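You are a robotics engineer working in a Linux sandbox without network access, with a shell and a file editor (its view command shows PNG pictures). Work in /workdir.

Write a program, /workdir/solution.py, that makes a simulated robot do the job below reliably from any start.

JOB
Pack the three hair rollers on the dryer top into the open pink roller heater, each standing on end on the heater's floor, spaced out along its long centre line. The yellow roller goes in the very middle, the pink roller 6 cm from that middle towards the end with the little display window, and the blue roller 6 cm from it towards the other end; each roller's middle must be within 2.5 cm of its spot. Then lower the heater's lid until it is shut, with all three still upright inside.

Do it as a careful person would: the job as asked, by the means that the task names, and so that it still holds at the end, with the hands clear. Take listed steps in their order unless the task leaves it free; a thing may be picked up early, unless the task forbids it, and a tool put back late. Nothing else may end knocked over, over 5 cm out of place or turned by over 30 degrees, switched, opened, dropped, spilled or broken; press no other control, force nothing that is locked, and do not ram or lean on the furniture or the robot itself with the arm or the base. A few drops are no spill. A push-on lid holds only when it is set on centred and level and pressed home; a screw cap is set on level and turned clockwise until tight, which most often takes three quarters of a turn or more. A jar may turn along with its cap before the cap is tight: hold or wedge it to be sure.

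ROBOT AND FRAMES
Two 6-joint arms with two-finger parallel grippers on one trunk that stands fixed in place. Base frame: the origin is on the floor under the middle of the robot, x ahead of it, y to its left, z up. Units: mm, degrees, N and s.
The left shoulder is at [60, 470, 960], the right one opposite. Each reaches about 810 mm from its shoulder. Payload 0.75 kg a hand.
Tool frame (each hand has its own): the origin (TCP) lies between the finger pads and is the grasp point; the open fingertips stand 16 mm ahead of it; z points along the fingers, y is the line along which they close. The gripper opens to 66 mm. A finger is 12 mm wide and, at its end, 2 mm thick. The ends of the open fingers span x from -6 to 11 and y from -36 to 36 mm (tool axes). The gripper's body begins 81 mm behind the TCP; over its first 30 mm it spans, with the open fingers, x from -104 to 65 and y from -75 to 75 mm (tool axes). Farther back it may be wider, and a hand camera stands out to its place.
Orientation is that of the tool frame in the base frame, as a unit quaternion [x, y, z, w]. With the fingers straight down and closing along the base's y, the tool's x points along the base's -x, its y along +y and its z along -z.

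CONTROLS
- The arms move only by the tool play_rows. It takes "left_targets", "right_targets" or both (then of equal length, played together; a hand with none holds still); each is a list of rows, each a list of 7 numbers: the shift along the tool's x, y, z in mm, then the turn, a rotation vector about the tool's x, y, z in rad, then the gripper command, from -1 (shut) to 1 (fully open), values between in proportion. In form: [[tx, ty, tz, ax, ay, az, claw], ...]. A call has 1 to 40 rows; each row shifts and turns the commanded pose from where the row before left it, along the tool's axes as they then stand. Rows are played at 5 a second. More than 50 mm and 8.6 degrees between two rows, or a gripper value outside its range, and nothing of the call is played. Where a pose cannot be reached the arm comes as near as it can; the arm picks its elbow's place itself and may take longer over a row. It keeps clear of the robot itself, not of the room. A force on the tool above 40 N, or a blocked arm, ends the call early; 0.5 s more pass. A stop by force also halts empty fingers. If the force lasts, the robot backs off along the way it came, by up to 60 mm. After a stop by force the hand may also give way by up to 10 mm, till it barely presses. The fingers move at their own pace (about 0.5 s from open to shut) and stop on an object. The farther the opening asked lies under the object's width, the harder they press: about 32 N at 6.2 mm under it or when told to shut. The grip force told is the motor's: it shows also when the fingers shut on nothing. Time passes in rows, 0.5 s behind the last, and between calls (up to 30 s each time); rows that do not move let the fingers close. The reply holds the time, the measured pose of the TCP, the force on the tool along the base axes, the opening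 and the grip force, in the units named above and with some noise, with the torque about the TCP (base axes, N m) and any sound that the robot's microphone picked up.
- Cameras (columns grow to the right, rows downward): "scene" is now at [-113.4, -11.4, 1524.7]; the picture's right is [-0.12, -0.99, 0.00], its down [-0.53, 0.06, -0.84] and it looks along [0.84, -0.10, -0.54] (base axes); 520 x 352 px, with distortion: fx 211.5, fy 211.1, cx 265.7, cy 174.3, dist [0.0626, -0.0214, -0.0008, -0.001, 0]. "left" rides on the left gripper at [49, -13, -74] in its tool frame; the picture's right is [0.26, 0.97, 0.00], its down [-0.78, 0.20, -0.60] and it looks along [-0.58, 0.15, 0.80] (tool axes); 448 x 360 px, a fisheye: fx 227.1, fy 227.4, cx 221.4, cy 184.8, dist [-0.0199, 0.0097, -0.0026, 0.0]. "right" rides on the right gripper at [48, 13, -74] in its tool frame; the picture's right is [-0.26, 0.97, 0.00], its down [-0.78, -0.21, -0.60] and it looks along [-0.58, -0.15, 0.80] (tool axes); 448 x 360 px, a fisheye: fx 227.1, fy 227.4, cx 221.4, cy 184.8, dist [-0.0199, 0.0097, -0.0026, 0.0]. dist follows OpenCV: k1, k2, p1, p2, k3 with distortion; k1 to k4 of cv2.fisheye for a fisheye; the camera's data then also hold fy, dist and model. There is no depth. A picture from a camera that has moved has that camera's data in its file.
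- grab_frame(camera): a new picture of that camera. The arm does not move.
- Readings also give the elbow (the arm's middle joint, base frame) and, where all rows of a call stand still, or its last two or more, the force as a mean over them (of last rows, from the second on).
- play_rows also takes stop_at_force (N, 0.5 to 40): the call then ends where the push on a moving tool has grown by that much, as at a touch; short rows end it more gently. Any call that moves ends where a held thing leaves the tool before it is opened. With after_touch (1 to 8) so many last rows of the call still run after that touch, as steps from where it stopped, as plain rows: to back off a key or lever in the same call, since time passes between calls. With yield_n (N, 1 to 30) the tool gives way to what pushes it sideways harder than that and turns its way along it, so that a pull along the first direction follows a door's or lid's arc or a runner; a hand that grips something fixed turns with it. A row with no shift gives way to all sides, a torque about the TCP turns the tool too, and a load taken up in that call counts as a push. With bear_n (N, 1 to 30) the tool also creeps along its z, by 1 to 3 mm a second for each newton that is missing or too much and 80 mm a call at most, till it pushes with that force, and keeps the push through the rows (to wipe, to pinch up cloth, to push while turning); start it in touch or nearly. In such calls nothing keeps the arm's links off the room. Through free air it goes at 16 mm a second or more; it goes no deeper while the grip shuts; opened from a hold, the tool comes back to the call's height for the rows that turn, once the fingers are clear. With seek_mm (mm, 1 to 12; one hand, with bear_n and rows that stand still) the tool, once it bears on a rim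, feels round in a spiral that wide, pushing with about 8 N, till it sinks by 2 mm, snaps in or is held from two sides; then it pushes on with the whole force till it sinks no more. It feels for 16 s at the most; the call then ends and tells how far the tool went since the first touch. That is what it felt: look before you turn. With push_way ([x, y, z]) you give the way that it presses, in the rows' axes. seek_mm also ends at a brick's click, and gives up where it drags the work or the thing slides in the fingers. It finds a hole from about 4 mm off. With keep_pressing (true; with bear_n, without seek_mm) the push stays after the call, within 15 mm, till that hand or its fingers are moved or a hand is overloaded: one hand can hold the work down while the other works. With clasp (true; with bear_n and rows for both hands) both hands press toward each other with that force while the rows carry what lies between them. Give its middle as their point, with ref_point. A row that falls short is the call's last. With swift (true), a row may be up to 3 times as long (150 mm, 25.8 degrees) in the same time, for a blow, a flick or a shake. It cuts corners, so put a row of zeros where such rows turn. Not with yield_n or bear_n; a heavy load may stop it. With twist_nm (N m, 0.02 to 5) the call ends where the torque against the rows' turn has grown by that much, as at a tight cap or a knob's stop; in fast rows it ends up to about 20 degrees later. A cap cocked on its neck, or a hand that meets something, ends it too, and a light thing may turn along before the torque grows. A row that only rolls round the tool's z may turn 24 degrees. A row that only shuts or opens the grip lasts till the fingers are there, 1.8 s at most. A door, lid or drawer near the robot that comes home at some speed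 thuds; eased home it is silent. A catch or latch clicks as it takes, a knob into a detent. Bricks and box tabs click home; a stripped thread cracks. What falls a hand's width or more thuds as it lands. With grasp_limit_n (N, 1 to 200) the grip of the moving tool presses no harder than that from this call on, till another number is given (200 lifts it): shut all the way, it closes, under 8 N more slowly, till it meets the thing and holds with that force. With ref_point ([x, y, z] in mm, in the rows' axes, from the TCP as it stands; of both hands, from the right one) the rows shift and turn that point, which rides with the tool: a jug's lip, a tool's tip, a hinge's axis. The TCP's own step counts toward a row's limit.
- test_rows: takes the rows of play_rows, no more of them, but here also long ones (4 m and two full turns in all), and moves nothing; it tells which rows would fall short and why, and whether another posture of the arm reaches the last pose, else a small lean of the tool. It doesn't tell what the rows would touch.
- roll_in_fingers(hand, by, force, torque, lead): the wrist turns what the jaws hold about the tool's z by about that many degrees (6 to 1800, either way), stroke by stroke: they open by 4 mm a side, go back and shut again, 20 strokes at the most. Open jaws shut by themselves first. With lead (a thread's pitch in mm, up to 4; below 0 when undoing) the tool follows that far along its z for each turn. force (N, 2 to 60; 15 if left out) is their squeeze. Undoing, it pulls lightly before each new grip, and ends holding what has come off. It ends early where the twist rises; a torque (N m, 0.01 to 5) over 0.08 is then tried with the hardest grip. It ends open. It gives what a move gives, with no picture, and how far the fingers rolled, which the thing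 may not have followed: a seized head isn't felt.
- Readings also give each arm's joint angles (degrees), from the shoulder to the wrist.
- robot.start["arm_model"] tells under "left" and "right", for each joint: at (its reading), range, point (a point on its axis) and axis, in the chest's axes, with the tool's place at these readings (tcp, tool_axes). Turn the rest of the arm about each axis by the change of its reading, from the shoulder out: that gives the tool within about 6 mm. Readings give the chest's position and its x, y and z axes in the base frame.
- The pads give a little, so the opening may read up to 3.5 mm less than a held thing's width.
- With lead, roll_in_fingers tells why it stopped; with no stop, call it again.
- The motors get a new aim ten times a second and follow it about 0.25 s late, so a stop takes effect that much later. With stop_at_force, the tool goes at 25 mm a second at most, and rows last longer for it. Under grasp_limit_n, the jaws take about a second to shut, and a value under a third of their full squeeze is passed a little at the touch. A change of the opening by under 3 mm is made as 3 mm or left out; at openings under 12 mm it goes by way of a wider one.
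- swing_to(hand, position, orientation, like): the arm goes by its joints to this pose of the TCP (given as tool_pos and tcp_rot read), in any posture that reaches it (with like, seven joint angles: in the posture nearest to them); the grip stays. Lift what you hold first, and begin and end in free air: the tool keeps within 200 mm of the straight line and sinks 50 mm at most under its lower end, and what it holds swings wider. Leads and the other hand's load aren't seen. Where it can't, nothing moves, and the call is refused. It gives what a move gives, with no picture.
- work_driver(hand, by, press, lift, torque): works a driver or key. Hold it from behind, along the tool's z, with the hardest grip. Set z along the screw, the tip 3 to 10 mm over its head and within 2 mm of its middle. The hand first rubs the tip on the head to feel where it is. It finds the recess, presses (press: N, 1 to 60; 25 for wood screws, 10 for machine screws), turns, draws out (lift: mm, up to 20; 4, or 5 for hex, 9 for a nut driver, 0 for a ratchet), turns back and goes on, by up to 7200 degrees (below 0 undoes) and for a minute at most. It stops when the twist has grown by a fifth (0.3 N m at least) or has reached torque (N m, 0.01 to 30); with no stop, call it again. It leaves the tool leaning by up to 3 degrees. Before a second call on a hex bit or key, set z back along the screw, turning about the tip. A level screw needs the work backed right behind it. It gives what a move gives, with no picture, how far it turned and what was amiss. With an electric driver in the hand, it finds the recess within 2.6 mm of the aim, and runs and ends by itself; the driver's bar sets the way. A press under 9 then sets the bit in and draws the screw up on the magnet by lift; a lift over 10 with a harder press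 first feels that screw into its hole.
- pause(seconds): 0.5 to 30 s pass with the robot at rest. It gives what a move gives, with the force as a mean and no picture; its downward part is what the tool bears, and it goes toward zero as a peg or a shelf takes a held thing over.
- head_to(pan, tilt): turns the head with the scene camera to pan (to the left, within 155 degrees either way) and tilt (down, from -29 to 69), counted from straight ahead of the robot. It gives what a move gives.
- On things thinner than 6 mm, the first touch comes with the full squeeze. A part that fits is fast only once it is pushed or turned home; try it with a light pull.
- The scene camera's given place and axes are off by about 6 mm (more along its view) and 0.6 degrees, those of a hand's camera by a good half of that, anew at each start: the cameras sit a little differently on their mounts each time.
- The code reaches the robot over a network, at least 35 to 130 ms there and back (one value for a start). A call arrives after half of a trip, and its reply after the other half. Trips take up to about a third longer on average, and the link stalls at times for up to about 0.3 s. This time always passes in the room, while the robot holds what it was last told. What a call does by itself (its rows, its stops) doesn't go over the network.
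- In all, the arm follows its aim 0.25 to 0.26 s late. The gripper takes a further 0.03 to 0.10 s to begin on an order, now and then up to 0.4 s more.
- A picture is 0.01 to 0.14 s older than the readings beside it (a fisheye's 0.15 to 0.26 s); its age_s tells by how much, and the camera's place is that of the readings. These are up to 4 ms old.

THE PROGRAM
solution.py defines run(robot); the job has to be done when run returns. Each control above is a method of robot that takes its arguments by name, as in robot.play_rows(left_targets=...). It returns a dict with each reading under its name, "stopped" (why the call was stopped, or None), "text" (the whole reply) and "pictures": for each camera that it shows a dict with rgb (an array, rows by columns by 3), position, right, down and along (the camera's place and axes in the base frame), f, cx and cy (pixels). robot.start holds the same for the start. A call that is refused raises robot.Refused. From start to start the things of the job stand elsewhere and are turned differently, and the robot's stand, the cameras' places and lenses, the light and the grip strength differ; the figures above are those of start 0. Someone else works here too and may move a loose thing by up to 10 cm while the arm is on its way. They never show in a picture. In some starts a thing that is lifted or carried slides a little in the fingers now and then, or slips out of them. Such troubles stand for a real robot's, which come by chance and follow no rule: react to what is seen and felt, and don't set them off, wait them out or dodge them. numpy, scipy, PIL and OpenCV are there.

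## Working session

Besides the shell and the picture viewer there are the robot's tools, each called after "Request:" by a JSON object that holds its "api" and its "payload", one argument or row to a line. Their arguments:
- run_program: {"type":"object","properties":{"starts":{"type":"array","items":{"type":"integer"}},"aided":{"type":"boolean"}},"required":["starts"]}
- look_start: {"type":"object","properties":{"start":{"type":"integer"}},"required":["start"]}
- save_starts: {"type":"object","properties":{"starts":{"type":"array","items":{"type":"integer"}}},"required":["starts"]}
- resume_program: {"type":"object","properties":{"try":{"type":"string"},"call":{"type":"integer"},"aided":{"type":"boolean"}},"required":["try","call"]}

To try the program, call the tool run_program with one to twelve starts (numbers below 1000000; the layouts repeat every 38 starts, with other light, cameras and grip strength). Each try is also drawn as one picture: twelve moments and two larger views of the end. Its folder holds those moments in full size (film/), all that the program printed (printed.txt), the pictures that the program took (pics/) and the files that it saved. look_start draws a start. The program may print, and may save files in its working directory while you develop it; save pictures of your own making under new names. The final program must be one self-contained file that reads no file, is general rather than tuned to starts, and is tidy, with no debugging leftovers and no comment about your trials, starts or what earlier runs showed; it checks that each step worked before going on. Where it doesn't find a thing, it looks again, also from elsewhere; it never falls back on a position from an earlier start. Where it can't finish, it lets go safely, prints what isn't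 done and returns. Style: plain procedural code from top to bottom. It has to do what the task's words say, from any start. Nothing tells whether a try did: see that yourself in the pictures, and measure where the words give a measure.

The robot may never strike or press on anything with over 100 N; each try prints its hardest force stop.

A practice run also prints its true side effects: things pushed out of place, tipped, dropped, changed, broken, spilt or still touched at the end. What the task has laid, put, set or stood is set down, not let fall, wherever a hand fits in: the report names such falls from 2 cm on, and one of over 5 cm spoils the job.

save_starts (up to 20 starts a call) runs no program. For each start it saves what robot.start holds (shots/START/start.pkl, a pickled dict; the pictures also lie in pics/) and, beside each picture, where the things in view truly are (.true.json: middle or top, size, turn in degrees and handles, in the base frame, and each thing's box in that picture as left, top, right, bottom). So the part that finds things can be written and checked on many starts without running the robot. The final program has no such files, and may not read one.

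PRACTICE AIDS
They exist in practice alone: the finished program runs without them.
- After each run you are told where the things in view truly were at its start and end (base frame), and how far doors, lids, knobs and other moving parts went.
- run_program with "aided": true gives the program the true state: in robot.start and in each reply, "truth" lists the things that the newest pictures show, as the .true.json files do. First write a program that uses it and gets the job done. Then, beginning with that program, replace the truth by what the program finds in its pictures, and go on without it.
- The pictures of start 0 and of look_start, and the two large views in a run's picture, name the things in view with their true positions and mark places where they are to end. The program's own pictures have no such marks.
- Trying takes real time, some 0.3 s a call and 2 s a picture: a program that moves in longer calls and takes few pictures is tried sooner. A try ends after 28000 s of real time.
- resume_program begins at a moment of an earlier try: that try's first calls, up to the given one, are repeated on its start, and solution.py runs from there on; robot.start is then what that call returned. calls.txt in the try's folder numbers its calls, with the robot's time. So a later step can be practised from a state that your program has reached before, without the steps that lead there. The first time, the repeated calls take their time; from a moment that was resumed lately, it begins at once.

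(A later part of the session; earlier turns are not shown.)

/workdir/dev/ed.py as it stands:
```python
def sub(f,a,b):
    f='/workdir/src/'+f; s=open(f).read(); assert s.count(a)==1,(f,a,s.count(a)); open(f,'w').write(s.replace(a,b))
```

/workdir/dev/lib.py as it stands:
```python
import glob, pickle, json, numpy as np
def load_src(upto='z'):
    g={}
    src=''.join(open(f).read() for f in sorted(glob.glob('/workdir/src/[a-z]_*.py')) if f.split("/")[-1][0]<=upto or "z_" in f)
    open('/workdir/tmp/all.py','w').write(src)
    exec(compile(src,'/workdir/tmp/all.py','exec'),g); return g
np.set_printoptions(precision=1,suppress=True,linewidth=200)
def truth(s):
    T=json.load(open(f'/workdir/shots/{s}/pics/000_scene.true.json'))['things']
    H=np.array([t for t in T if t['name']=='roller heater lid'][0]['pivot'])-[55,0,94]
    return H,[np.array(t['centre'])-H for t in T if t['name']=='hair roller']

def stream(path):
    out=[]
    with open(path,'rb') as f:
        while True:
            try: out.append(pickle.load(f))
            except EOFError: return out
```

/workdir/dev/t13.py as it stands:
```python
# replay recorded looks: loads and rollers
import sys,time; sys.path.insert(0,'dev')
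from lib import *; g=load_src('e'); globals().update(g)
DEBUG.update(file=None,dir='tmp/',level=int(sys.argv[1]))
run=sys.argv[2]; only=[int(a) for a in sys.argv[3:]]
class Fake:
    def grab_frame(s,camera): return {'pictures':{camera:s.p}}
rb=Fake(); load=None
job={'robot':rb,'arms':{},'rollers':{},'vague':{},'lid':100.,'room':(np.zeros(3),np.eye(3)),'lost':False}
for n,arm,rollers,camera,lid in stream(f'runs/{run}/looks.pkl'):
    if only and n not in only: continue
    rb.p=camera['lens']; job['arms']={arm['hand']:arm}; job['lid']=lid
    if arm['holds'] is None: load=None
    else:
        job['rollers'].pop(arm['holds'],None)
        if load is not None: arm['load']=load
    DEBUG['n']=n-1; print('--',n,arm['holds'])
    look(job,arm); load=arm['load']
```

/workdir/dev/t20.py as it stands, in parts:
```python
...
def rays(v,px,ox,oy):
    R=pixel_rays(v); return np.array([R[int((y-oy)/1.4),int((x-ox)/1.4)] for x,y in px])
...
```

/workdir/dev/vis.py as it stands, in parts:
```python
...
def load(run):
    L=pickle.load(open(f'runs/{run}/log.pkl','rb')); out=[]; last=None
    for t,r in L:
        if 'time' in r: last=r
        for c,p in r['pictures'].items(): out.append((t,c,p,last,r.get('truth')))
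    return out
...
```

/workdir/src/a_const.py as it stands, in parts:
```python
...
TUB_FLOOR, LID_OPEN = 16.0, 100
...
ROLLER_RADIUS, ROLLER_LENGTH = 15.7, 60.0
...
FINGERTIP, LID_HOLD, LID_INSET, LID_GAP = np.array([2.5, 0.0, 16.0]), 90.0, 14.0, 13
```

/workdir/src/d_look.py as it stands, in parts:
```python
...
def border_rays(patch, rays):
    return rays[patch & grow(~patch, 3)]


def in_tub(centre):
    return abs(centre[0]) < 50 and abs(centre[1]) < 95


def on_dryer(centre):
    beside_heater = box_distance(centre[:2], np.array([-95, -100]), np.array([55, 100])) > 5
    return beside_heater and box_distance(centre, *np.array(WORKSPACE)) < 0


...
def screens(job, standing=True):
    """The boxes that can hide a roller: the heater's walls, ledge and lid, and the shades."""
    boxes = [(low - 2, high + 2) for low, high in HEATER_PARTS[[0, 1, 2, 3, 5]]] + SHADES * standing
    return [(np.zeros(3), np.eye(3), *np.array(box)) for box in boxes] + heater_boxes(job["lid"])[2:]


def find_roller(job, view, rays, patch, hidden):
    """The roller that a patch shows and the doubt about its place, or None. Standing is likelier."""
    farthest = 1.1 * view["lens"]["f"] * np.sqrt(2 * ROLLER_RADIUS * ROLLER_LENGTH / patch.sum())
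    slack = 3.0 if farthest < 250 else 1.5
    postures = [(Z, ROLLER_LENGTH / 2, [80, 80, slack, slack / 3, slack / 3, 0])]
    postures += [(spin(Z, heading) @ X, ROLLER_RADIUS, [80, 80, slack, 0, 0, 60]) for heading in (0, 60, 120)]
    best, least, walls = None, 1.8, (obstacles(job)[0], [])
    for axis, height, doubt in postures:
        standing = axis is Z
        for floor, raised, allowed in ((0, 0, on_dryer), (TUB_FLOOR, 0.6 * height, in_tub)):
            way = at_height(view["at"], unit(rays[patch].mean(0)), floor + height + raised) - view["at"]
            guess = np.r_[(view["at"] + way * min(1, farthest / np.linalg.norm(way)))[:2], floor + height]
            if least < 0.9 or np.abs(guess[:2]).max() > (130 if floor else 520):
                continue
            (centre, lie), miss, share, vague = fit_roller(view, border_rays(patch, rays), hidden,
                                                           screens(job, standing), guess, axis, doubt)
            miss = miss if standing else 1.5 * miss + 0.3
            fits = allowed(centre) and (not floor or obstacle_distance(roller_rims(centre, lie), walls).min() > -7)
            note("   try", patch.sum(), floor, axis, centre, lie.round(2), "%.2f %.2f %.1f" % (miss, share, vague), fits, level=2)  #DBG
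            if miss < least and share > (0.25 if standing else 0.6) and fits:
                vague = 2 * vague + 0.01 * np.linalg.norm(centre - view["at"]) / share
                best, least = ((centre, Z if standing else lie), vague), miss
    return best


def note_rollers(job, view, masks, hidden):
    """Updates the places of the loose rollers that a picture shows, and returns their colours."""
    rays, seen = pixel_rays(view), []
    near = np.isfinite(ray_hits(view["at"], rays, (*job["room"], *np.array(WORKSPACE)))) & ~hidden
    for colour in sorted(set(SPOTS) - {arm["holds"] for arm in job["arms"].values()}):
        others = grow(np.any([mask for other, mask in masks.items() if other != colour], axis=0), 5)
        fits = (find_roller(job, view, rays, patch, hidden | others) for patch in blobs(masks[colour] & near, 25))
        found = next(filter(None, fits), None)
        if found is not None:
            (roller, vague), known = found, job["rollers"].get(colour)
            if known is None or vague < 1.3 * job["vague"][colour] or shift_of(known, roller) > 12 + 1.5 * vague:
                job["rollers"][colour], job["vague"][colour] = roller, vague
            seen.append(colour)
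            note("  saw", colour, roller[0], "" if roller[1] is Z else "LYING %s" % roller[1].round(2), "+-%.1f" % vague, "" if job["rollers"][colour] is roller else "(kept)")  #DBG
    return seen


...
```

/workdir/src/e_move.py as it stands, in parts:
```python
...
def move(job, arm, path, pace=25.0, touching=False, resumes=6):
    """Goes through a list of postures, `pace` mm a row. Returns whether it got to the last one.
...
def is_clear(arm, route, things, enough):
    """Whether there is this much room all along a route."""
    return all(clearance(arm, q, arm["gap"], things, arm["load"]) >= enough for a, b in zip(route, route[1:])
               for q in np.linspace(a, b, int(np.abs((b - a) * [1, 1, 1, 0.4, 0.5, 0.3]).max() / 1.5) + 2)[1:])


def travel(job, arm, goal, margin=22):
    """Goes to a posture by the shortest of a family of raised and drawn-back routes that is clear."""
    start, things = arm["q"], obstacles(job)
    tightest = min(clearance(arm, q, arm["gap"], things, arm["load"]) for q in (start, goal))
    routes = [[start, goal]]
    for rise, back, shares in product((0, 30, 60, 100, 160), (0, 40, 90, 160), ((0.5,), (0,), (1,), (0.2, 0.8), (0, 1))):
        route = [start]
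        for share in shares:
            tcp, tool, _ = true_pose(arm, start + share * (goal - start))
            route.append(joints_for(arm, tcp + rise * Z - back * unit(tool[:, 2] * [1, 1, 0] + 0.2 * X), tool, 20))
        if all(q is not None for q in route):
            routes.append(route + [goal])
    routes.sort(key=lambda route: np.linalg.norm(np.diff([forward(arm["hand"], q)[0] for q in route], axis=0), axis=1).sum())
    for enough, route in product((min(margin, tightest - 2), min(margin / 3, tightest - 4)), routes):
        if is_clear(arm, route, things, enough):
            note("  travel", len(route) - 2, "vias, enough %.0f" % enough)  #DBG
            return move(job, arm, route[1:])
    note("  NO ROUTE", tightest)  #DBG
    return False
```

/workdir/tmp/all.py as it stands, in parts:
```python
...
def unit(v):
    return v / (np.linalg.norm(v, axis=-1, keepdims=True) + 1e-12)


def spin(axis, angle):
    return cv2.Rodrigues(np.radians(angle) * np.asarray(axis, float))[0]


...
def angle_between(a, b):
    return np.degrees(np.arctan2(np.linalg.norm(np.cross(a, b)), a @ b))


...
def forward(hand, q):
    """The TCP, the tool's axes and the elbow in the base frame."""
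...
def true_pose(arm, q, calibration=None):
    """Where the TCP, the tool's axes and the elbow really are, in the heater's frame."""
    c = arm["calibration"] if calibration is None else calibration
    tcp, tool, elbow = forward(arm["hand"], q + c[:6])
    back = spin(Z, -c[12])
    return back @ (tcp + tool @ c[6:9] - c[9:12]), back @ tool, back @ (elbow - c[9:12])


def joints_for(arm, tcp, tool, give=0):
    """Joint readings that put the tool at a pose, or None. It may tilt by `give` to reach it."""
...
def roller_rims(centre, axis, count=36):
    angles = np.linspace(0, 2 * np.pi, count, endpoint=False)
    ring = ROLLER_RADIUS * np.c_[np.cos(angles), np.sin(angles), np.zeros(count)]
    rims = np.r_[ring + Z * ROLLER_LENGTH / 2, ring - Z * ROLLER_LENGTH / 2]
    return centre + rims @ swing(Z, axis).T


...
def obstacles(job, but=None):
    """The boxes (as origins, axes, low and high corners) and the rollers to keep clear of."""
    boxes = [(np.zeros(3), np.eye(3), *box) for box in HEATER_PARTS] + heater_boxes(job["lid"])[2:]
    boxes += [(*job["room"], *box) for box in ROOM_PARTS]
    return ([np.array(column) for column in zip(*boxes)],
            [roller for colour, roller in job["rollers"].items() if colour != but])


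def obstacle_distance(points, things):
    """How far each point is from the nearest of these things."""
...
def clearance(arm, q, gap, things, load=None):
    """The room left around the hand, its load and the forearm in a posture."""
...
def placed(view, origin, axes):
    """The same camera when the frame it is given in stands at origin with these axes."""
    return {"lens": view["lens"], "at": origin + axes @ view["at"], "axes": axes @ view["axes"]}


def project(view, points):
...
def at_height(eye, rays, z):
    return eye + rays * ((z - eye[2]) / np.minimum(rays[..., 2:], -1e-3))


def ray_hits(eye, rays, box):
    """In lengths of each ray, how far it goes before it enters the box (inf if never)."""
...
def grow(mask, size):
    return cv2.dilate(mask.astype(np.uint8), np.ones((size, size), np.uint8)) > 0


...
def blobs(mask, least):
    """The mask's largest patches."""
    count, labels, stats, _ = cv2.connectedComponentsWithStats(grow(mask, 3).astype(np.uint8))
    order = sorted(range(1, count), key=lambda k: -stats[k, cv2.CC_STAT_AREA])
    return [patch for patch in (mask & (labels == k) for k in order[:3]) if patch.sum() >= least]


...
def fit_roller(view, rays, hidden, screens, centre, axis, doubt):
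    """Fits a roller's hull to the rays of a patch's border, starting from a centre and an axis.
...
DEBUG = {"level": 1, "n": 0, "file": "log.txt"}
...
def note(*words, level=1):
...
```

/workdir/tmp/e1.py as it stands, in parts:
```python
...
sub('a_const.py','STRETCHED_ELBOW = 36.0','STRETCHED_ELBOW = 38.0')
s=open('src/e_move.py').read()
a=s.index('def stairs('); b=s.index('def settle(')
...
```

```bash
cd /workdir && cat > tmp/e2.py <<'E'
import sys; sys.path.insert(0,'dev')
from ed import sub
s=open('src/d_look.py').read()
a=s.index('def find_roller('); b=s.index('def note_rollers(')
new='''def guesses(view, sight, farthest, known):
    """Centres, axes and doubts to start a roller's fit from: where it was, standing, then lying."""
    slack = 3.0 if farthest < 250 else 1.5
    if known is not None and known[1] is Z and angle_between(known[0] - view["at"], sight) < 12:
        floor = TUB_FLOOR * in_tub(known[0])
        yield floor, np.r_[known[0][:2], floor + ROLLER_LENGTH / 2], Z, [10, 10, slack, slack / 3, slack / 3, 0]
    postures = [(Z, ROLLER_LENGTH / 2, [80, 80, slack, slack / 3, slack / 3, 0])]
    postures += [(spin(Z, heading) @ X, ROLLER_RADIUS, [80, 80, slack, 0, 0, 60]) for heading in (0, 60, 120)]
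    for (axis, height, doubt), floor in product(postures, (0, TUB_FLOOR)):
        way = at_height(view["at"], sight, floor + height * (1.6 if floor else 1)) - view["at"]
        centre = np.r_[(view["at"] + way * min(1, farthest / np.linalg.norm(way)))[:2], floor + height]
        if np.abs(centre[:2]).max() < (130 if floor else 520):
            yield floor, centre, axis, doubt


def find_roller(job, colour, view, rays, patch, hidden):
    """The roller that a patch shows and the doubt about its place, or None. Standing is likelier."""
    farthest = 1.1 * view["lens"]["f"] * np.sqrt(2 * ROLLER_RADIUS * ROLLER_LENGTH / patch.sum())
    best, least, walls = None, 1.8, (obstacles(job)[0], [])
    for floor, guess, axis, doubt in guesses(view, unit(rays[patch].mean(0)), farthest, job["rollers"].get(colour)):
        standing = axis is Z
        (centre, lie), miss, share, vague = fit_roller(view, border_rays(patch, rays), hidden,
                                                       screens(job, standing), guess, axis, doubt)
        miss = (miss if standing else 1.5 * miss + 0.3) + 0.005 * vague
        fits = in_tub(centre) and obstacle_distance(roller_rims(centre, lie), walls).min() > -7 if floor else on_dryer(centre)
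        note("   try", patch.sum(), floor, axis, doubt[0], centre, lie.round(2), "%.2f %.2f %.1f" % (miss, share, vague), fits, level=2)  #DBG
        if miss < least and share > (0.25 if standing else 0.6) and fits:
            vague = 2 * vague + 0.01 * np.linalg.norm(centre - view["at"]) / share
            best, least = ((centre, Z if standing else lie), vague), miss
        if least < 0.9:
            break
    return best


def roller_patches(mask):
    """The mask's largest patches; first, the largest together with what a cord may have cut off it."""
    patches = blobs(mask, 25)
    if len(patches) > 1:
        around = grow(patches[0], 2 * int(np.sqrt(patches[0].sum()) / 4) + 1)
        pieces = [patch for patch in patches if (patch & around).any()]
        if len(pieces) > 1:
            patches.insert(0, np.any(pieces, axis=0))
    return patches


'''
open('src/d_look.py','w').write(s[:a]+new+s[b:])
sub('d_look.py','fits = (find_roller(job, view, rays, patch, hidden | others) for patch in blobs(masks[colour] & near, 25))','fits = (find_roller(job, colour, view, rays, patch, hidden | others) for patch in roller_patches(masks[colour] & near))')
E
python3 tmp/e2.py; ls runs; grep -n "yellow" runs/013_start9/log.txt | grep -v "^plan" | head -30; grep -n "yellow" runs/013_start20/log.txt | grep -v "^plan" | head -30
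```

```text
002_start1
004_start0
005_start0
006_start1
006_start14
006_start20
006_start7
006_start8
006_start9
007_start14
008_start1
008_start14
008_start7
009_start1
010_start1
011_start1
011_start14
012_start1
012_start20
012_start7
012_start9
013_start20
013_start7
013_start9
014_start9
23:  saw yellow [162.5 -64.8  29.3]  +-11.3 
88:  saw yellow [165.9 -65.1  28.3]  +-17.4 (kept)
93:  saw yellow [171.3 -60.4  27. ]  +-18.1 (kept)
101:  saw yellow [170.4 -61.2  29.9]  +-21.6 (kept)
138:plan yellow fits l20:2 l25:2 l30:1 grasps r60:-1 r65:6 r70:10 r75:5
139:PICK yellow right 70 [ 0.3  0.9 -0.3] 50 [162.5 -64.8  29.3]
143:plan yellow fits l20:2 l25:2 l30:1 grasps r60:-1 r65:6 r70:10 r75:5
144:PICK yellow right 70 [ 0.3  0.9 -0.3] 50 [162.5 -64.8  29.3]
156:  saw yellow [163.2 -69.5  29.1]  +-10.7 
158:plan yellow fits l20:2 l25:2 l30:1 grasps r60:1 r65:8 r70:10 r75:5
159:PICK yellow right 70 [ 0.3  0.9 -0.3] 50 [163.2 -69.5  29.1]
164:  saw yellow [159.7 -84.8  29.6]  +-108.6 
166:plan yellow fits l20:2 l25:2 l30:1 grasps r55:5 r60:12 r65:15 r70:13 r75:5
167:PICK yellow right 65 [ 0.3  0.8 -0.4] 50 [159.7 -84.8  29.6]
172:  saw yellow [166.3 -64.9  28.5]  +-11.5 
174:plan yellow fits l20:2 l25:2 l30:1 grasps r60:0 r65:5 r70:10 r75:4
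175:PICK yellow right 70 [ 0.3  0.9 -0.3] 50 [166.3 -64.9  28.5]
180:  saw yellow [ 148.2 -117.8   31.1]  +-77.6 
182:plan yellow fits l20:2 l25:2 l30:1 grasps r40:0 r45:14 r50:15 r55:15 r60:15 r65:15 r70:14 r75:7
183:PICK yellow right 55 [ 0.5  0.7 -0.6] 50 [ 148.2 -117.8   31.1]
189:  saw yellow [168.2 -60.9  26.4]  +-12.0 
191:plan yellow fits l20:2 l25:2 l30:1 grasps r65:5 r70:8 r75:2
192:PICK yellow right 70 [ 0.3  0.9 -0.3] 50 [168.2 -60.9  26.4]
197:  saw yellow [169.1 -56.6  27.6]  +-9.1 
202:  saw yellow [164.8 -65.4  27.4]  +-5.2 
227:  saw yellow [-138.2  174.2   31.9]  +-3.4 
229:plan yellow fits l20:2 l25:2 l30:1 grasps l20:16 l25:16 l30:16
230:PICK yellow left 25 [ 0.3 -0.3 -0.9] 50 [-138.2  174.2   31.9]
238:  saw yellow [-142.5  171.    32.1]  +-4.4 
245:  saw yellow [-142.1  170.8   31.6]  +-2.7 
23:  saw yellow [176.9 -73.5  29.7]  +-11.1 
101:plan yellow fits r20:3 r25:4 r30:3 grasps r35:1 r40:12 r45:12 r50:12 r55:12 r60:11 r65:12 r70:12 r75:5
102:PICK yellow right 45 [ 0.3  0.7 -0.7] 50 [176.9 -73.5  29.7]
107:  saw yellow [175.3 -75.   27.7]  +-8.7 
111:  saw yellow [176.5 -72.7  28.2]  +-5.5 
135:  saw yellow [  24.5 -167.9   32.1]  +-3.9 
137:plan yellow fits r20:3 r25:4 r30:3 grasps r20:16 r25:16 r30:16
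138:PICK yellow right 25 [ 0.4  0.1 -0.9] 50 [  24.5 -167.9   32.1]
145:  saw yellow [  25.7 -168.2   31.8]  +-4.6 
149:  saw yellow [  25.7 -167.7   31.7]  +-2.9 
179:  saw yellow [ 2.6 -2.7 51.9]  +-8.7 
185:  saw yellow [ 4.3 -1.3 47.7]  +-10.5 
193:  saw yellow [ 5.  -1.3 47.3]  +-8.0 
200:  saw yellow [ 5.1 -0.9 50. ]  +-13.4 (kept)
```

```bash
cd /workdir && python3 - <<'E'
s=open('dev/t13.py').read()
s=s.replace("rb.p=camera['lens'];","rb.p=camera['lens']; job['rollers']=dict(rollers); job['vague']={c:np.inf for c in rollers}; job['heater']=0;")
s=s.replace("rb=Fake();","rb=Fake(); g['survey']=lambda job: True;")
open('dev/t13.py','w').write(s)
E
sed -n 150,203p runs/013_start9/log.txt | grep "dbg" | tr '\n' ' '; OMP_NUM_THREADS=1 python3 dev/t13.py 2 013_start9 19 20 21 22 23 24 25 26 2>&1 | grep -v "look\|dbg\|mount" | grep -B6 "saw yellow" | cut -c1-150 | head -70
```

```text
  (dbg 21)   (dbg 22)   (dbg 23)   (dbg 24)   (dbg 25)   (dbg 26)   (dbg 27)    try 1189 16.0 [1. 0. 0.] 80 [-1.5 53.1 33.3] [ 0.3 -0.9  0. ] 11.72 0.75 2.9 True
   try 1189 0 [0.5 0.9 0. ] 80 [ -2.1 128.   16.7] [1.  0.1 0. ] 29.40 0.28 4.0 True
   try 1189 16.0 [0.5 0.9 0. ] 80 [ 6.1 51.3 33.6] [0.1 1.  0. ] 15.20 0.62 2.7 True
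   try 1189 0 [-0.5  0.9  0. ] 80 [-1.8 75.4 16.9] [-0.4  0.9  0. ] 13.96 0.75 2.6 False
   try 1189 16.0 [-0.5  0.9  0. ] 80 [-1.5 53.1 33.3] [-0.3  0.9  0. ] 11.72 0.75 2.8 True
   try 967 0 [0. 0. 1.] 80 [163.2 -69.5  29.1] [-0. -0.  1.] 0.36 0.53 2.7 True
  saw yellow [163.2 -69.5  29.1]  +-10.7 
-- 22 None
   try 2514 0 [0. 0. 1.] 80 [157.9 -90.6  29.8] [-0. -0.  1.] 0.97 0.28 51.5 True
   try 2514 0 [1. 0. 0.] 80 [175.6 -33.3  20.4] [ 0.9 -0.5  0. ] 20.80 1.00 2.4 True
   try 2514 0 [0.5 0.9 0. ] 80 [163.7 -75.3  25.3] [0.6 0.8 0. ] 21.75 1.00 2.9 True
   try 2514 0 [-0.5  0.9  0. ] 80 [175.7 -33.2  20.3] [-0.9  0.5  0. ] 20.79 1.00 2.5 True
  saw yellow [157.9 -90.6  29.8]  +-108.2 
-- 23 None
   try 2164 0 [0. 0. 1.] 80 [165.5 -66.6  28.5] [-0. -0.  1.] 0.33 0.34 1.3 True
  saw yellow [165.5 -66.6  28.5]  +-8.1 
-- 24 None
   try 2736 0 [0. 0. 1.] 80 [ 146.3 -123.3   31.4] [-0. -0.  1.] 0.69 0.28 36.4 True
  saw yellow [ 146.3 -123.3   31.4]  +-76.5 
-- 25 None
   try 260 0 [0. 0. 1.] 80 [-39.7 263.8  32.5] [-0.  0.  1.] 16.48 0.00 11.7 True
   try 260 16.0 [0. 0. 1.] 80 [ 3.1 28.9 48.7] [-0. -0.  1.] 0.78 0.50 7.4 True
  saw pink [ 3.1 28.9 48.7]  +-20.2 
   try 1498 0 [0. 0. 1.] 80 [168.2 -60.9  26.4] [ 0. -0.  1.] 0.68 0.53 3.9 True
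  saw yellow [168.2 -60.9  26.4]  +-12.0 
-- 26 None
   try 2883 0 [0. 0. 1.] 80 [165.8 -63.   27.1] [0. 0. 1.] 0.88 0.50 1.1 True
  saw yellow [165.8 -63.   27.1]  +-5.4 
```

```bash
cd /workdir && sed -i "s/job\['rollers'\]=dict(rollers);/job['rollers']={c:(r[0],Z if r[1][2]>.999 else r[1]) for c,r in rollers.items()};/" dev/t13.py && OMP_NUM_THREADS=1 python3 dev/t13.py 2 013_start9 21 22 23 24 25 26 2>&1 | grep -v "look\|dbg\|mount" | cut -c1-120 | head -60
```

```text
-- 21 None
   try 770 16.0 [0. 0. 1.] 10 [ -1.4 -55.5  46.2] [-0. -0.  1.] 0.30 0.22 2.4 True
   try 770 0 [0. 0. 1.] 80 [ -3.1 -33.8  31.4] [-0.  0.  1.] 1.48 0.22 2.8 False
   try 770 16.0 [0. 0. 1.] 80 [ -1.4 -55.5  46.2] [-0. -0.  1.] 0.31 0.22 2.5 True
   try 770 0 [1. 0. 0.] 80 [ 1.1 10.5 13.8] [1.  0.2 0. ] 14.00 0.75 2.6 False
   try 770 16.0 [1. 0. 0.] 80 [-12.1 -21.7  32. ] [0.5 0.9 0. ] 3.21 0.16 3.7 True
   try 770 0 [0.5 0.9 0. ] 80 [-2.5 19.7 16.4] [0.4 0.9 0. ] 4.93 0.22 2.5 False
   try 770 16.0 [0.5 0.9 0. ] 80 [-13.  -22.4  32.1] [0.5 0.9 0. ] 3.15 0.16 3.2 True
   try 770 0 [-0.5  0.9  0. ] 80 [-2.1 -6.9 16.5] [-0.5  0.9  0. ] 5.56 0.28 2.6 False
   try 770 16.0 [-0.5  0.9  0. ] 80 [  1.9 -27.2  32.2] [-0.5  0.9  0. ] 3.88 0.34 2.7 True
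   try 1189 16.0 [0. 0. 1.] 10 [ 2.9 35.8 49.2] [-0.  0.  1.] 4.55 0.25 2.6 True
   try 1189 0 [0. 0. 1.] 80 [ 3.9 57.7 32.5] [-0.  0.  1.] 7.81 0.31 3.0 False
   try 1189 16.0 [0. 0. 1.] 80 [ 2.9 35.3 49.4] [-0.  0.  1.] 4.53 0.25 2.6 True
   try 1189 0 [1. 0. 0.] 80 [-2.9 74.7 16.7] [ 0.5 -0.9  0. ] 14.82 0.69 2.6 False
   try 1189 16.0 [1. 0. 0.] 80 [-1.5 53.1 33.3] [ 0.3 -0.9  0. ] 11.72 0.75 2.9 True
   try 1189 0 [0.5 0.9 0. ] 80 [ -2.1 128.   16.7] [1.  0.1 0. ] 29.40 0.28 4.0 True
   try 1189 16.0 [0.5 0.9 0. ] 80 [ 6.1 51.3 33.6] [0.1 1.  0. ] 15.20 0.62 2.7 True
   try 1189 0 [-0.5  0.9  0. ] 80 [-1.8 75.4 16.9] [-0.4  0.9  0. ] 13.96 0.75 2.6 False
   try 1189 16.0 [-0.5  0.9  0. ] 80 [-1.5 53.1 33.3] [-0.3  0.9  0. ] 11.72 0.75 2.8 True
   try 967 0 [0. 0. 1.] 80 [163.2 -69.5  29.1] [-0. -0.  1.] 0.36 0.53 2.7 True
  saw yellow [163.2 -69.5  29.1]  +-10.7 
-- 22 None
   try 2514 0.0 [0. 0. 1.] 10 [163.2 -73.1  29.1] [-0. -0.  1.] 0.76 0.28 6.4 True
  saw yellow [163.2 -73.1  29.1]  +-18.5 
-- 23 None
   try 2164 0.0 [0. 0. 1.] 10 [165.4 -66.9  28.6] [-0. -0.  1.] 0.66 0.34 1.5 True
  saw yellow [165.4 -66.9  28.6]  +-8.4 
-- 24 None
   try 2736 0.0 [0. 0. 1.] 10 [164.8 -68.2  28.7] [-0. -0.  1.] 0.63 0.28 4.9 True
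  saw yellow [164.8 -68.2  28.7]  +-15.6 
-- 25 None
   try 260 16.0 [0. 0. 1.] 10 [ 1.9 35.7 48.2] [-0. -0.  1.] 0.80 0.50 6.4 True
  saw pink [ 1.9 35.7 48.2]  +-18.4 
   try 1498 0.0 [0. 0. 1.] 10 [161.6 -70.3  28.7] [-0. -0.  1.] 1.50 0.53 4.4 True
   try 1498 0 [0. 0. 1.] 80 [168.2 -60.9  26.4] [ 0. -0.  1.] 0.68 0.53 3.9 True
  saw yellow [168.2 -60.9  26.4]  +-12.0 
-- 26 None
   try 2883 0.0 [0. 0. 1.] 10 [165.8 -63.   27.1] [0. 0. 1.] 0.89 0.50 1.1 True
  saw yellow [165.8 -63.   27.1]  +-5.4 
```

```bash
cd /workdir && cat > dev/t22.py <<'E'
# kinematic mock of the whole run
import sys,time; sys.path.insert(0,'dev')
from lib import *; g=load_src('z'); globals().update(g)
DEBUG.update(file=None,dir='tmp/',level=-1)
real_survey=g['survey']; real_travel=g['travel']; real_pick=g['pick']; real_sd=g['set_down']
class Fake:
    class Refused(Exception): pass
    def grab_frame(s,camera): return s.start
    def pause(s,seconds): pass
    def head_to(s,**k): pass
S={}
def m_survey(job):
    if 'heater' not in job:
        real_survey(job); job['heater']=np.r_[S['H'],0]
        T={}
        for r in S['Rs']:
            k=[c for c,k in job['rollers'].items() if np.linalg.norm(r-k[0])<35]
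            T[k[0] if k else 'pink' if r[1]>50 else 'blue' if r[0]<100 else 'yellow']=(r*1.,Z)
        if 'yellow' not in T: T['yellow']=(np.array([160,-60,30.]),Z)
        if 'blue' not in T: T['blue']=(np.array([120,-120,30.]),Z)
        if 'pink' not in T: T['pink']=(np.array([110,120,30.]),Z)
        S['T']=T
    job['lost']=False
    return True
def m_move(job,arm,path,pace=25.,touching=False):
    S['elbow']=min([S['elbow']]+[q[2] for q in path]); arm['q']=path[-1]
    S['len']+=1
    return True
def m_gap(job,arm,gap,**o):
    tcp,tool,_=true_pose(arm,arm['q'])
    near=[c for c,r in S['T'].items() if np.linalg.norm(r[0]-tcp)<40]
    if gap==0 and near: arm['gap']=30; del S['T'][near[0]]; return
    if arm['holds']:
        S['T'][arm['holds']]=(tcp+tool@arm['load'][0]+2*Z,Z)
    arm['gap']=gap
    if gap==LID_GAP: S['lid']=8
    if gap==0 and S['lid']<20: S['lid']=0
def m_look(job,arm,lid_moved=False):
    v=placed(arm['camera'],*true_pose(arm,arm['q'])[:2]); seen=['heater']; S['looks']+=1
    if lid_moved: job['lid']=S['lid']
    for c,r in S['T'].items():
        top=r[0]+22*Z; px=project(v,top[None])[0]
        if 20<px[0]<430 and 20<px[1]<340 and all(ray_hits(v['at'],(top-v['at'])[None],b)[0]>1 for b in screens(job,False)):
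            job['rollers'][c]=r; job['vague'][c]=5; seen.append(c)
    return seen
def m_travel(job,arm,goal,margin=22):
    a=true_pose(arm,arm['q'])[0]; ok=real_travel(job,arm,goal,margin)
    if not ok: S['out'].append(f"NOROUTE {arm['hand']} {a} {true_pose(arm,goal)[0]}")
    return ok
def m_pick(job,colour,hand,lean,tool,gap):
    r=job['rollers'][colour][0]; ok=real_pick(job,colour,hand,lean,tool,gap)
    S['out'].append(f"{colour[0]}:{hand[0]}{lean}{'n' if gap<45 else ''}{'' if ok else ' FAIL'}"); return ok
def m_sd(job,arm,place,heading,tilt):
    ok=real_sd(job,arm,place,heading,tilt); S['out'].append(f">({place[0]:.0f},{place[1]:.0f})e{S['elbow']:.0f}{'' if ok else '?'}"); S['elbow']=999; return ok
g.update(survey=m_survey,move=m_move,set_gap=m_gap,look=m_look,travel=m_travel,pick=m_pick,set_down=m_sd,print=lambda *w:S['out'].append(' '.join(w)[:22]))
for s in map(int,sys.argv[1:]):
    rb=Fake(); rb.start=pickle.load(open(f'shots/{s}/start.pkl','rb')); H,Rs=truth(s)
    S.update(H=H,Rs=Rs,out=[],elbow=999,lid=100,looks=0,len=0); t0=time.process_time()
    g['run'](rb)
    print(s,' '.join(S['out'])[:600],'lid e%.0f'%S['elbow'],S['looks'],'looks','%.0fs'%(time.process_time()-t0),flush=True)
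E
export OMP_NUM_THREADS=1; (python3 dev/t22.py $(seq 0 2 37) > tmp/a.txt 2>&1 &  python3 dev/t22.py $(seq 1 2 37) > tmp/b.txt 2>&1; wait); cat tmp/a.txt tmp/b.txt | sort -n
```

```text
0 p:r35 >(5,52)e17 b:r25 >(0,-52)e31 y:r70 >(25,-170)e17 y:r25 >(0,0)e17 Done: the rollers are  lid e40 31 looks 11s
1 p:r35 >(5,52)e17 b:r25 >(0,-52)e31 y:r70 >(25,-170)e17 y:r25 >(0,0)e17 Done: the rollers are  lid e40 31 looks 12s
2 p:l20 >(-85,170)e18 p:r30 >(0,52)e17 b:r25 >(0,-52)e31 y:r35 >(0,0)e28 Done: the rollers are  lid e40 32 looks 14s
3 p:l25 >(0,52)e17 b:r20 >(-145,-170)e30 b:l35 >(10,-56)e16 y:r75 NOROUTE right [157.1 -67.7  97.5] [-153.2  -85.    97.5] >(-145,-85)e27? NOROUTE right [157.1 -67.7  97.5] [-153.2  -85.    97.5] >(-145,-85)e999? NOROUTE right [157.1 -67.7  97.5] [-153.2  -85.    97.5] >(-145,-85)e999? NOROUTE right [157.1 -67.7  97.5] [-153.2  -85.    97.5] >(-145,-85)e999? NOROUTE right [157.1 -67.7  97.5] [-153.2  -85.    97.5] >(-145,-85)e999? NOROUTE right [157.1 -67.7  97.5] [-153.2  -85.    97.5] >(-145,-85)e999? NOROUTE right [157.1 -67.7  97.5] [-153.2  -85.    97.5] >(-145,-85)e999? NOROUTE right [157. lid e28 26 looks 54s
4 p:r35 >(5,52)e16 b:r25 >(0,-52)e31 y:r35 >(0,0)e24 Done: the rollers are  lid e40 24 looks 7s
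5 p:l30 >(-85,170)e18 p:r30 >(0,52)e17 b:r25 >(0,-52)e31 y:r70 >(25,-170)e17 y:r25 >(0,0)e17 Done: the rollers are  lid e40 39 looks 18s
6 p:l25 >(0,52)e17 b:r20 >(-145,-170)e62 b:l35 >(10,-56)e16 y:r75 NOROUTE right [157.1 -67.7  97.5] [-153.2  -85.    97.5] >(-145,-85)e27? NOROUTE right [157.1 -67.7  97.5] [-153.2  -85.    97.5] >(-145,-85)e999? NOROUTE right [157.1 -67.7  97.5] [-153.2  -85.    97.5] >(-145,-85)e999? NOROUTE right [157.1 -67.7  97.5] [-153.2  -85.    97.5] >(-145,-85)e999? NOROUTE right [157.1 -67.7  97.5] [-153.2  -85.    97.5] >(-145,-85)e999? NOROUTE right [157.1 -67.7  97.5] [-153.2  -85.    97.5] >(-145,-85)e999? NOROUTE right [157.1 -67.7  97.5] [-153.2  -85.    97.5] >(-145,-85)e999? NOROUTE right [157. lid e28 26 looks 54s
7 p:l25 >(0,52)e21 b:r20 >(-85,-170)e23 b:l40 >(10,-56)e16 y:r50 >(-145,-170)e28 y:l35 >(0,-4)e18 Done: the rollers are  lid e52 38 looks 21s
8 p:l25 >(0,52)e21 b:r20 >(-145,-170)e26 b:l35 >(10,-56)e16 y:r35 >(-145,-170)e36 y:l35 >(0,-4)e18 Done: the rollers are  lid e52 38 looks 23s
9 p:l25 >(0,52)e21 b:r30 >(0,-49)e16 y:r70 NOROUTE right [163.2 -73.4  97.7] [-151.1  -79.9   97.7] >(-145,-85)e17? NOROUTE right [163.2 -73.4  97.7] [-151.1  -79.9   97.7] >(-145,-85)e999? NOROUTE right [163.2 -73.4  97.7] [-151.1  -79.9   97.7] >(-145,-85)e999? NOROUTE right [163.2 -73.4  97.7] [-151.1  -79.9   97.7] >(-145,-85)e999? NOROUTE right [163.2 -73.4  97.7] [-151.1  -79.9   97.7] >(-145,-85)e999? NOROUTE right [163.2 -73.4  97.7] [-151.1  -79.9   97.7] >(-145,-85)e999? NOROUTE right [163.2 -73.4  97.7] [-151.1  -79.9   97.7] >(-145,-85)e999? NOROUTE right [163.2 -73.4  97.7] [-151.1  lid e19 20 looks 54s
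10 p:l25 >(0,52)e19 b:r40n >(5,-56)e17? >(5,-56)e17? >(5,-56)e17? >(5,-56)e17? >(-145,0)e17 b:l35 >(10,-56)e16 y:r40 >(-145,-85)e33 y:l30 >(0,-4)e17 Done: the rollers are  lid e52 46 looks 26s
11 p:l25 >(0,52)e21 b:l35 >(10,-56)e16 y:r25 >(-145,-170)e26 y:l35 >(0,-4)e18 Done: the rollers are  lid e52 32 looks 17s
12 p:l25 >(0,52)e21 b:l35 >(10,-56)e16 y:r50 >(-145,-85)e16 y:l30 >(0,-4)e17 Done: the rollers are  lid e52 32 looks 17s
13 p:r30 >(0,52)e17 b:r25 >(0,-52)e17 y:r25 >(0,0)e17 Done: the rollers are  lid e40 24 looks 7s
14 p:l30 >(0,52)e16 b:r30 >(5,-52)e17 y:r40 >(0,0)e19 Done: the rollers are  lid e34 26 looks 10s
15 p:r30 >(0,52)e17 b:r25 >(0,-52)e31 y:r35 >(0,0)e21 Done: the rollers are  lid e40 24 looks 7s
16 p:l25 >(0,52)e21 b:l40 >(10,-56)e16 y:r20 >(-145,-170)e26 y:l35 >(0,-4)e18 Done: the rollers are  lid e52 32 looks 17s
17 p:l20 >(-85,170)e18 p:r30 >(0,52)e17 b:r25 >(0,-52)e31 y:r25 >(0,0)e17 Done: the rollers are  lid e40 32 looks 15s
18 p:r35 >(5,52)e19 b:r25 >(0,-52)e31 y:r25 >(0,0)e17 Done: the rollers are  lid e40 24 looks 7s
19 p:l25 >(0,52)e17 b:r20 >(-145,-170)e80 b:l35 >(10,-56)e16 y:r65 NOROUTE right [ 111.2 -107.5   98. ] [-150.8  -80.1   98. ] >(-145,-85)e31? NOROUTE right [ 111.2 -107.5   98. ] [-150.8  -80.1   98. ] >(-145,-85)e999? NOROUTE right [ 111.2 -107.5   98. ] [-150.8  -80.1   98. ] >(-145,-85)e999? NOROUTE right [ 111.2 -107.5   98. ] [-150.8  -80.1   98. ] >(-145,-85)e999? NOROUTE right [ 111.2 -107.5   98. ] [-150.8  -80.1   98. ] >(-145,-85)e999? NOROUTE right [ 111.2 -107.5   98. ] [-150.8  -80.1   98. ] >(-145,-85)e999? NOROUTE right [ 111.2 -107.5   98. ] [-150.8  -80.1   98. ] >(-145,-85)e999 lid e33 25 looks 55s
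20 p:r25 >(0,52)e34 b:r25 >(0,-52)e51 y:r60 >(25,-170)e29 y:r25 >(0,0)e44 Done: the rollers are  lid e44 31 looks 15s
21 p:l30 >(0,52)e16 b:r30 >(5,-52)e17 y:r70 >(25,-170)e16 y:r40 >(0,0)e19 Done: the rollers are  lid e34 33 looks 14s
22 p:l25 >(0,52)e18 b:r30 >(0,-49)e16 y:r55 NOROUTE right [ 183.9 -134.1   98.3] [-150.2  -80.6   98.3] >(-145,-85)e33? NOROUTE right [ 183.9 -134.1   98.3] [-150.2  -80.6   98.3] >(-145,-85)e999? NOROUTE right [ 183.9 -134.1   98.3] [-150.2  -80.6   98.3] >(-145,-85)e999? NOROUTE right [ 183.9 -134.1   98.3] [-150.2  -80.6   98.3] >(-145,-85)e999? NOROUTE right [ 183.9 -134.1   98.3] [-150.2  -80.6   98.3] >(-145,-85)e999? NOROUTE right [ 183.9 -134.1   98.3] [-150.2  -80.6   98.3] >(-145,-85)e999? NOROUTE right [ 183.9 -134.1   98.3] [-150.2  -80.6   98.3] >(-145,-85)e999? NOROUTE right [ 183.9 lid e35 19 looks 49s
23 p:l35n >(5,52)e19 b:r20 >(-85,-170)e46 b:l40 >(10,-56)e16 y:r40 >(-145,-85)e26 y:l30 >(0,-4)e17 Done: the rollers are  lid e52 41 looks 23s
24 p:l25 >(0,52)e21 b:r20 >(-145,-170)e48 b:l35 >(10,-56)e16 y:r50 >(-145,-85)e16 y:l30 >(0,-4)e17 Done: the rollers are  lid e52 38 looks 21s
25 p:l30 >(0,52)e16 b:r30 >(5,-52)e17 y:r70 >(25,-170)e16 y:r40 >(0,0)e19 Done: the rollers are  lid e41 33 looks 14s
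26 p:l25 >(0,52)e21 b:r20 >(-85,-170)e26 b:l40 >(10,-56)e16 y:r35 >(-145,-170)e23 y:l35 >(0,-4)e18 Done: the rollers are  lid e52 38 looks 22s
27 p:l25 >(0,52)e21 b:r20 >(-85,-170)e32 b:l40 >(10,-56)e16 y:r75 NOROUTE right [157.1 -67.7  97.5] [-153.2  -85.    97.5] >(-145,-85)e27? NOROUTE right [157.1 -67.7  97.5] [-153.2  -85.    97.5] >(-145,-85)e999? NOROUTE right [157.1 -67.7  97.5] [-153.2  -85.    97.5] >(-145,-85)e999? NOROUTE right [157.1 -67.7  97.5] [-153.2  -85.    97.5] >(-145,-85)e999? NOROUTE right [157.1 -67.7  97.5] [-153.2  -85.    97.5] >(-145,-85)e999? NOROUTE right [157.1 -67.7  97.5] [-153.2  -85.    97.5] >(-145,-85)e999? NOROUTE right [157.1 -67.7  97.5] [-153.2  -85.    97.5] >(-145,-85)e999? NOROUTE right [157.1 lid e28 26 looks 54s
28 p:l25 >(0,52)e21 b:r20 >(-145,-170)e26 b:l35 >(10,-56)e16 y:r50 >(-145,-170)e25 y:l35 >(0,-4)e18 Done: the rollers are  lid e52 38 looks 23s
29 p:l30 >(0,52)e16 b:r30 >(5,-52)e17 y:r40 >(0,0)e17 Done: the rollers are  lid e41 26 looks 10s
30 p:l25 >(0,52)e21 b:l35 >(10,-56)e16 y:r40 >(-145,-85)e26 y:l30 >(0,-4)e17 Done: the rollers are  lid e52 32 looks 17s
31 p:l25 >(0,52)e21 b:l35 >(10,-56)e16 y:r20 >(-145,-170)e26 y:l35 >(0,-4)e18 Done: the rollers are  lid e52 32 looks 16s
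32 p:r30 >(0,52)e16 b:r25 >(0,-52)e31 y:r75n >(25,-170)e21 y:r25 >(0,0)e17 Done: the rollers are  lid e40 31 looks 12s
33 p:r35 >(5,52)e18 b:r25 >(0,-52)e31 y:r70 >(25,-170)e17 y:r25 >(0,0)e17 Done: the rollers are  lid e40 31 looks 11s
34 p:l20 >(-85,170)e18 p:r30 >(0,52)e17 b:r25 >(0,-52)e31 y:r35 >(0,0)e25 Done: the rollers are  lid e40 32 looks 15s
35 p:l30 >(0,52)e16 b:r30 >(5,-52)e17 y:r40 >(0,0)e19 Done: the rollers are  lid e34 26 looks 9s
36 p:l25 >(0,52)e21 b:l40 >(10,-56)e16 y:r60 >(-145,-85)e17 y:l30 >(0,-4)e17 Done: the rollers are  lid e52 32 looks 15s
37 p:l30 >(0,52)e16 b:r30 >(5,-52)e17 y:r40 >(0,0)e19 Done: the rollers are  lid e41 26 looks 9s
```

```bash
cd /workdir && cat > dev/t23.py <<'E'
import sys; sys.argv=sys.argv[:1]
exec(open('dev/t22.py').read())
import os
def m_travel(job,arm,goal,margin=22):
    st=arm['q']; ok=real_travel(job,arm,goal,margin)
    if not ok:
        things=obstacles(job)
        print(st,goal,true_pose(arm,st)[1][:,2].round(2),true_pose(arm,goal)[1][:,2].round(2))
        for q in np.linspace(st,goal,9): print(true_pose(arm,q)[0],true_pose(arm,q)[1][:,2].round(2),'%.0f'%clearance(arm,q,arm['gap'],things,arm['load']))
        for rise,back in product((0,60,160),(40,90,160)):
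            o=[]
            for share in (0,.2,.5,.8,1):
                tcp,tool,_=true_pose(arm,st+share*(goal-st))
                q=joints_for(arm,tcp+rise*Z-back*unit(tool[:,2]*[1,1,0]+.2*X),tool,20)
                o.append(None if q is None else round(clearance(arm,q,arm['gap'],things,arm['load'])))
            print(rise,back,o)
        os._exit(0)
    return ok
g['travel']=m_travel
s=3
rb=Fake(); rb.start=pickle.load(open(f'shots/{s}/start.pkl','rb')); H,Rs=truth(s)
S.update(H=H,Rs=Rs,out=[],elbow=999,lid=100,looks=0,len=0)
g['run'](rb)
E
OMP_NUM_THREADS=1 python3 -u dev/t23.py
```

```text
[ 26.8  66.6  26.7  71.5  43.1 -78.5] [ 78.9  34.3  85.4 -82.   73.1 117. ] [ 0.3  0.9 -0.3] [ 1.   0.  -0.3]
[157.1 -67.7  97.5] [ 0.3  0.9 -0.3] 6
[ 87.2 -31.5  47.1] [ 0.2  0.8 -0.5] -8
[ 22.1 -22.8   3.8] [ 0.1  0.7 -0.8] -49
[-31.3 -35.5 -26. ] [ 0.1  0.4 -0.9] -72
[-69.2 -59.6 -37.5] [ 0.2  0.2 -1. ] -81
[-92.8 -84.1 -28.6] [ 0.4 -0.  -0.9] -74
[-108.1  -99.2   -0.2] [ 0.6 -0.1 -0.8] -51
[-124.7  -99.4   43.9] [ 0.8 -0.1 -0.5] -12
[-153.2  -85.    97.5] [ 1.   0.  -0.3] 38
0 40 [29, -35, -81, -38, 45]
0 90 [44, -35, -55, -8, 45]
0 160 [45, -35, -25, 34, None]
60 40 [21, -10, -21, 22, 99]
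60 90 [37, -2, -21, 22, 105]
60 160 [80, 25, 5, 65, None]
160 40 [46, 6, 39, 105, 166]
160 90 [39, 35, 76, 122, 205]
160 160 [77, 79, 84, 138, None]
```

```bash
cd /workdir && cat > tmp/e3.py <<'E'
s=open('src/e_move.py').read()
a=s.index('def travel(')
new='''def routes_to(arm, goal):
    """Lists of postures that lead to a goal: direct, raised, drawn back or by the resting place."""
    start = arm["q"]
    ends = [true_pose(arm, q)[0] for q in (start, goal)]
    routes = [[start, goal]]
    for rise, back, shares in product((0, 30, 60, 100, 160, 220), (0, 40, 90, 160),
                                      ((0.5,), (0,), (1,), (0.2, 0.8), (0, 1), (0, 0.25, 0.5, 0.75, 1))):
        vias = []
        for share in shares:
            tool = true_pose(arm, start + share * (goal - start))[1]
            offset = rise * Z - back * unit(tool[:, 2] * [1, 1, 0] + 0.2 * X)
            vias.append(joints_for(arm, ends[0] + share * (ends[1] - ends[0]) + offset, tool, 20))
        if all(q is not None for q in vias):
            routes.append([start, *vias, goal])
            if shares == (0, 1):
                routes.append([start, vias[0], arm["home"], vias[1], goal])
    return routes


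def route_length(arm, route):
    return np.linalg.norm(np.diff([forward(arm["hand"], q)[0] for q in route], axis=0), axis=1).sum()


def travel(job, arm, goal, margin=22):
    """Goes to a posture by the shortest route that is clear. Returns whether it got there."""
    things, routes = obstacles(job), sorted(routes_to(arm, goal), key=lambda route: route_length(arm, route))
    tightest = min(clearance(arm, q, arm["gap"], things, arm["load"]) for q in (arm["q"], goal))
    for enough, route in product((min(margin, tightest - 2), min(margin / 3, tightest - 4)), routes):
        if is_clear(arm, route, things, enough):
            note("  travel", len(route) - 2, "vias, enough %.0f" % enough)  #DBG
            return move(job, arm, route[1:])
    note("  NO ROUTE", tightest)  #DBG
    return False
'''
open('src/e_move.py','w').write(s[:a]+new)
s=open('dev/t22.py').read()
s=s.replace("ok=real_travel(job,arm,goal,margin)\n","st=arm['q']; ok=real_travel(job,arm,goal,margin)\n    if ok:\n        P=[st]+list(S['path']); c=[clearance(arm,q,arm['gap'],obstacles(job),arm['load']) for a_,b_ in zip(P,P[1:]) for q in np.linspace(a_,b_,15)]\n        far=[v for v,q in zip(c,[q for a_,b_ in zip(P,P[1:]) for q in np.linspace(a_,b_,15)]) if min(np.linalg.norm(true_pose(arm,q)[0]-true_pose(arm,e)[0]) for e in (st,goal))>60]\n        if far and min(far)<14: S['out'].append('[c%.0f]'%min(far))\n")
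s=s.replace("    S['len']+=1\n","    S['len']+=1; S['path']=path\n")
open('dev/t22.py','w').write(s)
E
python3 tmp/e3.py; export OMP_NUM_THREADS=1; (python3 dev/t22.py 0 3 9 10 19 32 > tmp/a.txt 2>&1 &  python3 dev/t22.py 22 27 12 23 21 7 > tmp/b.txt 2>&1; wait); cat tmp/a.txt tmp/b.txt | sort -n | cut -c1-250
```

```text
0 p:r35 >(5,52)e17 b:r25 >(0,-52)e31 y:r70 >(25,-170)e17 y:r25 >(0,0)e16 Done: the rollers are  lid e39 31 looks 14s
3 p:l25 >(0,52)e16 b:r20 >(-145,-170)e30 b:l35 >(10,-56)e16 y:r75 [c11] >(-145,-85)e27 y:l30 >(0,-4)e17 Done: the rollers are  lid e40 39 looks 23s
7 p:l25 >(0,52)e21 b:r20 >(-85,-170)e23 b:l40 >(10,-56)e16 y:r50 >(-145,-170)e17 y:l35 >(0,-4)e17 Done: the rollers are  lid e40 38 looks 25s
9 p:l25 >(0,52)e21 b:r30 >(0,-49)e16 y:r70 >(-145,-85)e17 y:l25 >(5,0)e18 Done: the rollers are  lid e40 33 looks 21s
10 p:l25 >(0,52)e19 b:r40n [c5] >(5,-56)e17? >(5,-56)e17? >(5,-56)e17? >(5,-56)e17? >(-145,0)e17 b:l35 >(10,-56)e16 y:r40 >(-145,-85)e33 y:l30 >(0,-4)e17 Done: the rollers are  lid e40 46 looks 30s
12 p:l25 >(0,52)e21 b:l35 >(10,-56)e16 y:r50 >(-145,-85)e16 y:l30 >(0,-4)e17 Done: the rollers are  lid e40 32 looks 19s
19 p:l25 >(0,52)e17 b:r20 >(-145,-170)e80 b:l35 >(10,-56)e16 y:r65 >(-145,-85)e16 y:l30 >(0,-4)e17 Done: the rollers are  lid e37 38 looks 23s
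21 p:l30 >(0,52)e16 b:r30 >(5,-52)e17 y:r70 >(25,-170)e16 y:r40 >(0,0)e19 Done: the rollers are  lid e34 33 looks 16s
22 p:l25 >(0,52)e21 b:r30 >(0,-49)e16 y:r55 >(-145,-85)e16 y:l25 >(5,0)e18 Done: the rollers are  lid e40 32 looks 23s
23 p:l35n [c5] >(5,52)e19 b:r20 >(-85,-170)e46 b:l40 >(10,-56)e16 y:r40 >(-145,-85)e26 y:l30 >(0,-4)e17 Done: the rollers are  lid e40 41 looks 27s
27 p:l25 >(0,52)e21 b:r20 >(-85,-170)e32 b:l40 >(10,-56)e16 y:r75 [c11] >(-145,-85)e27 y:l30 >(0,-4)e17 Done: the rollers are  lid e40 39 looks 23s
32 p:r30 >(0,52)e16 b:r25 >(0,-52)e31 y:r75n [c7] >(25,-170)e16 y:r25 >(0,0)e16 Done: the rollers are  lid e39 31 looks 14s
```

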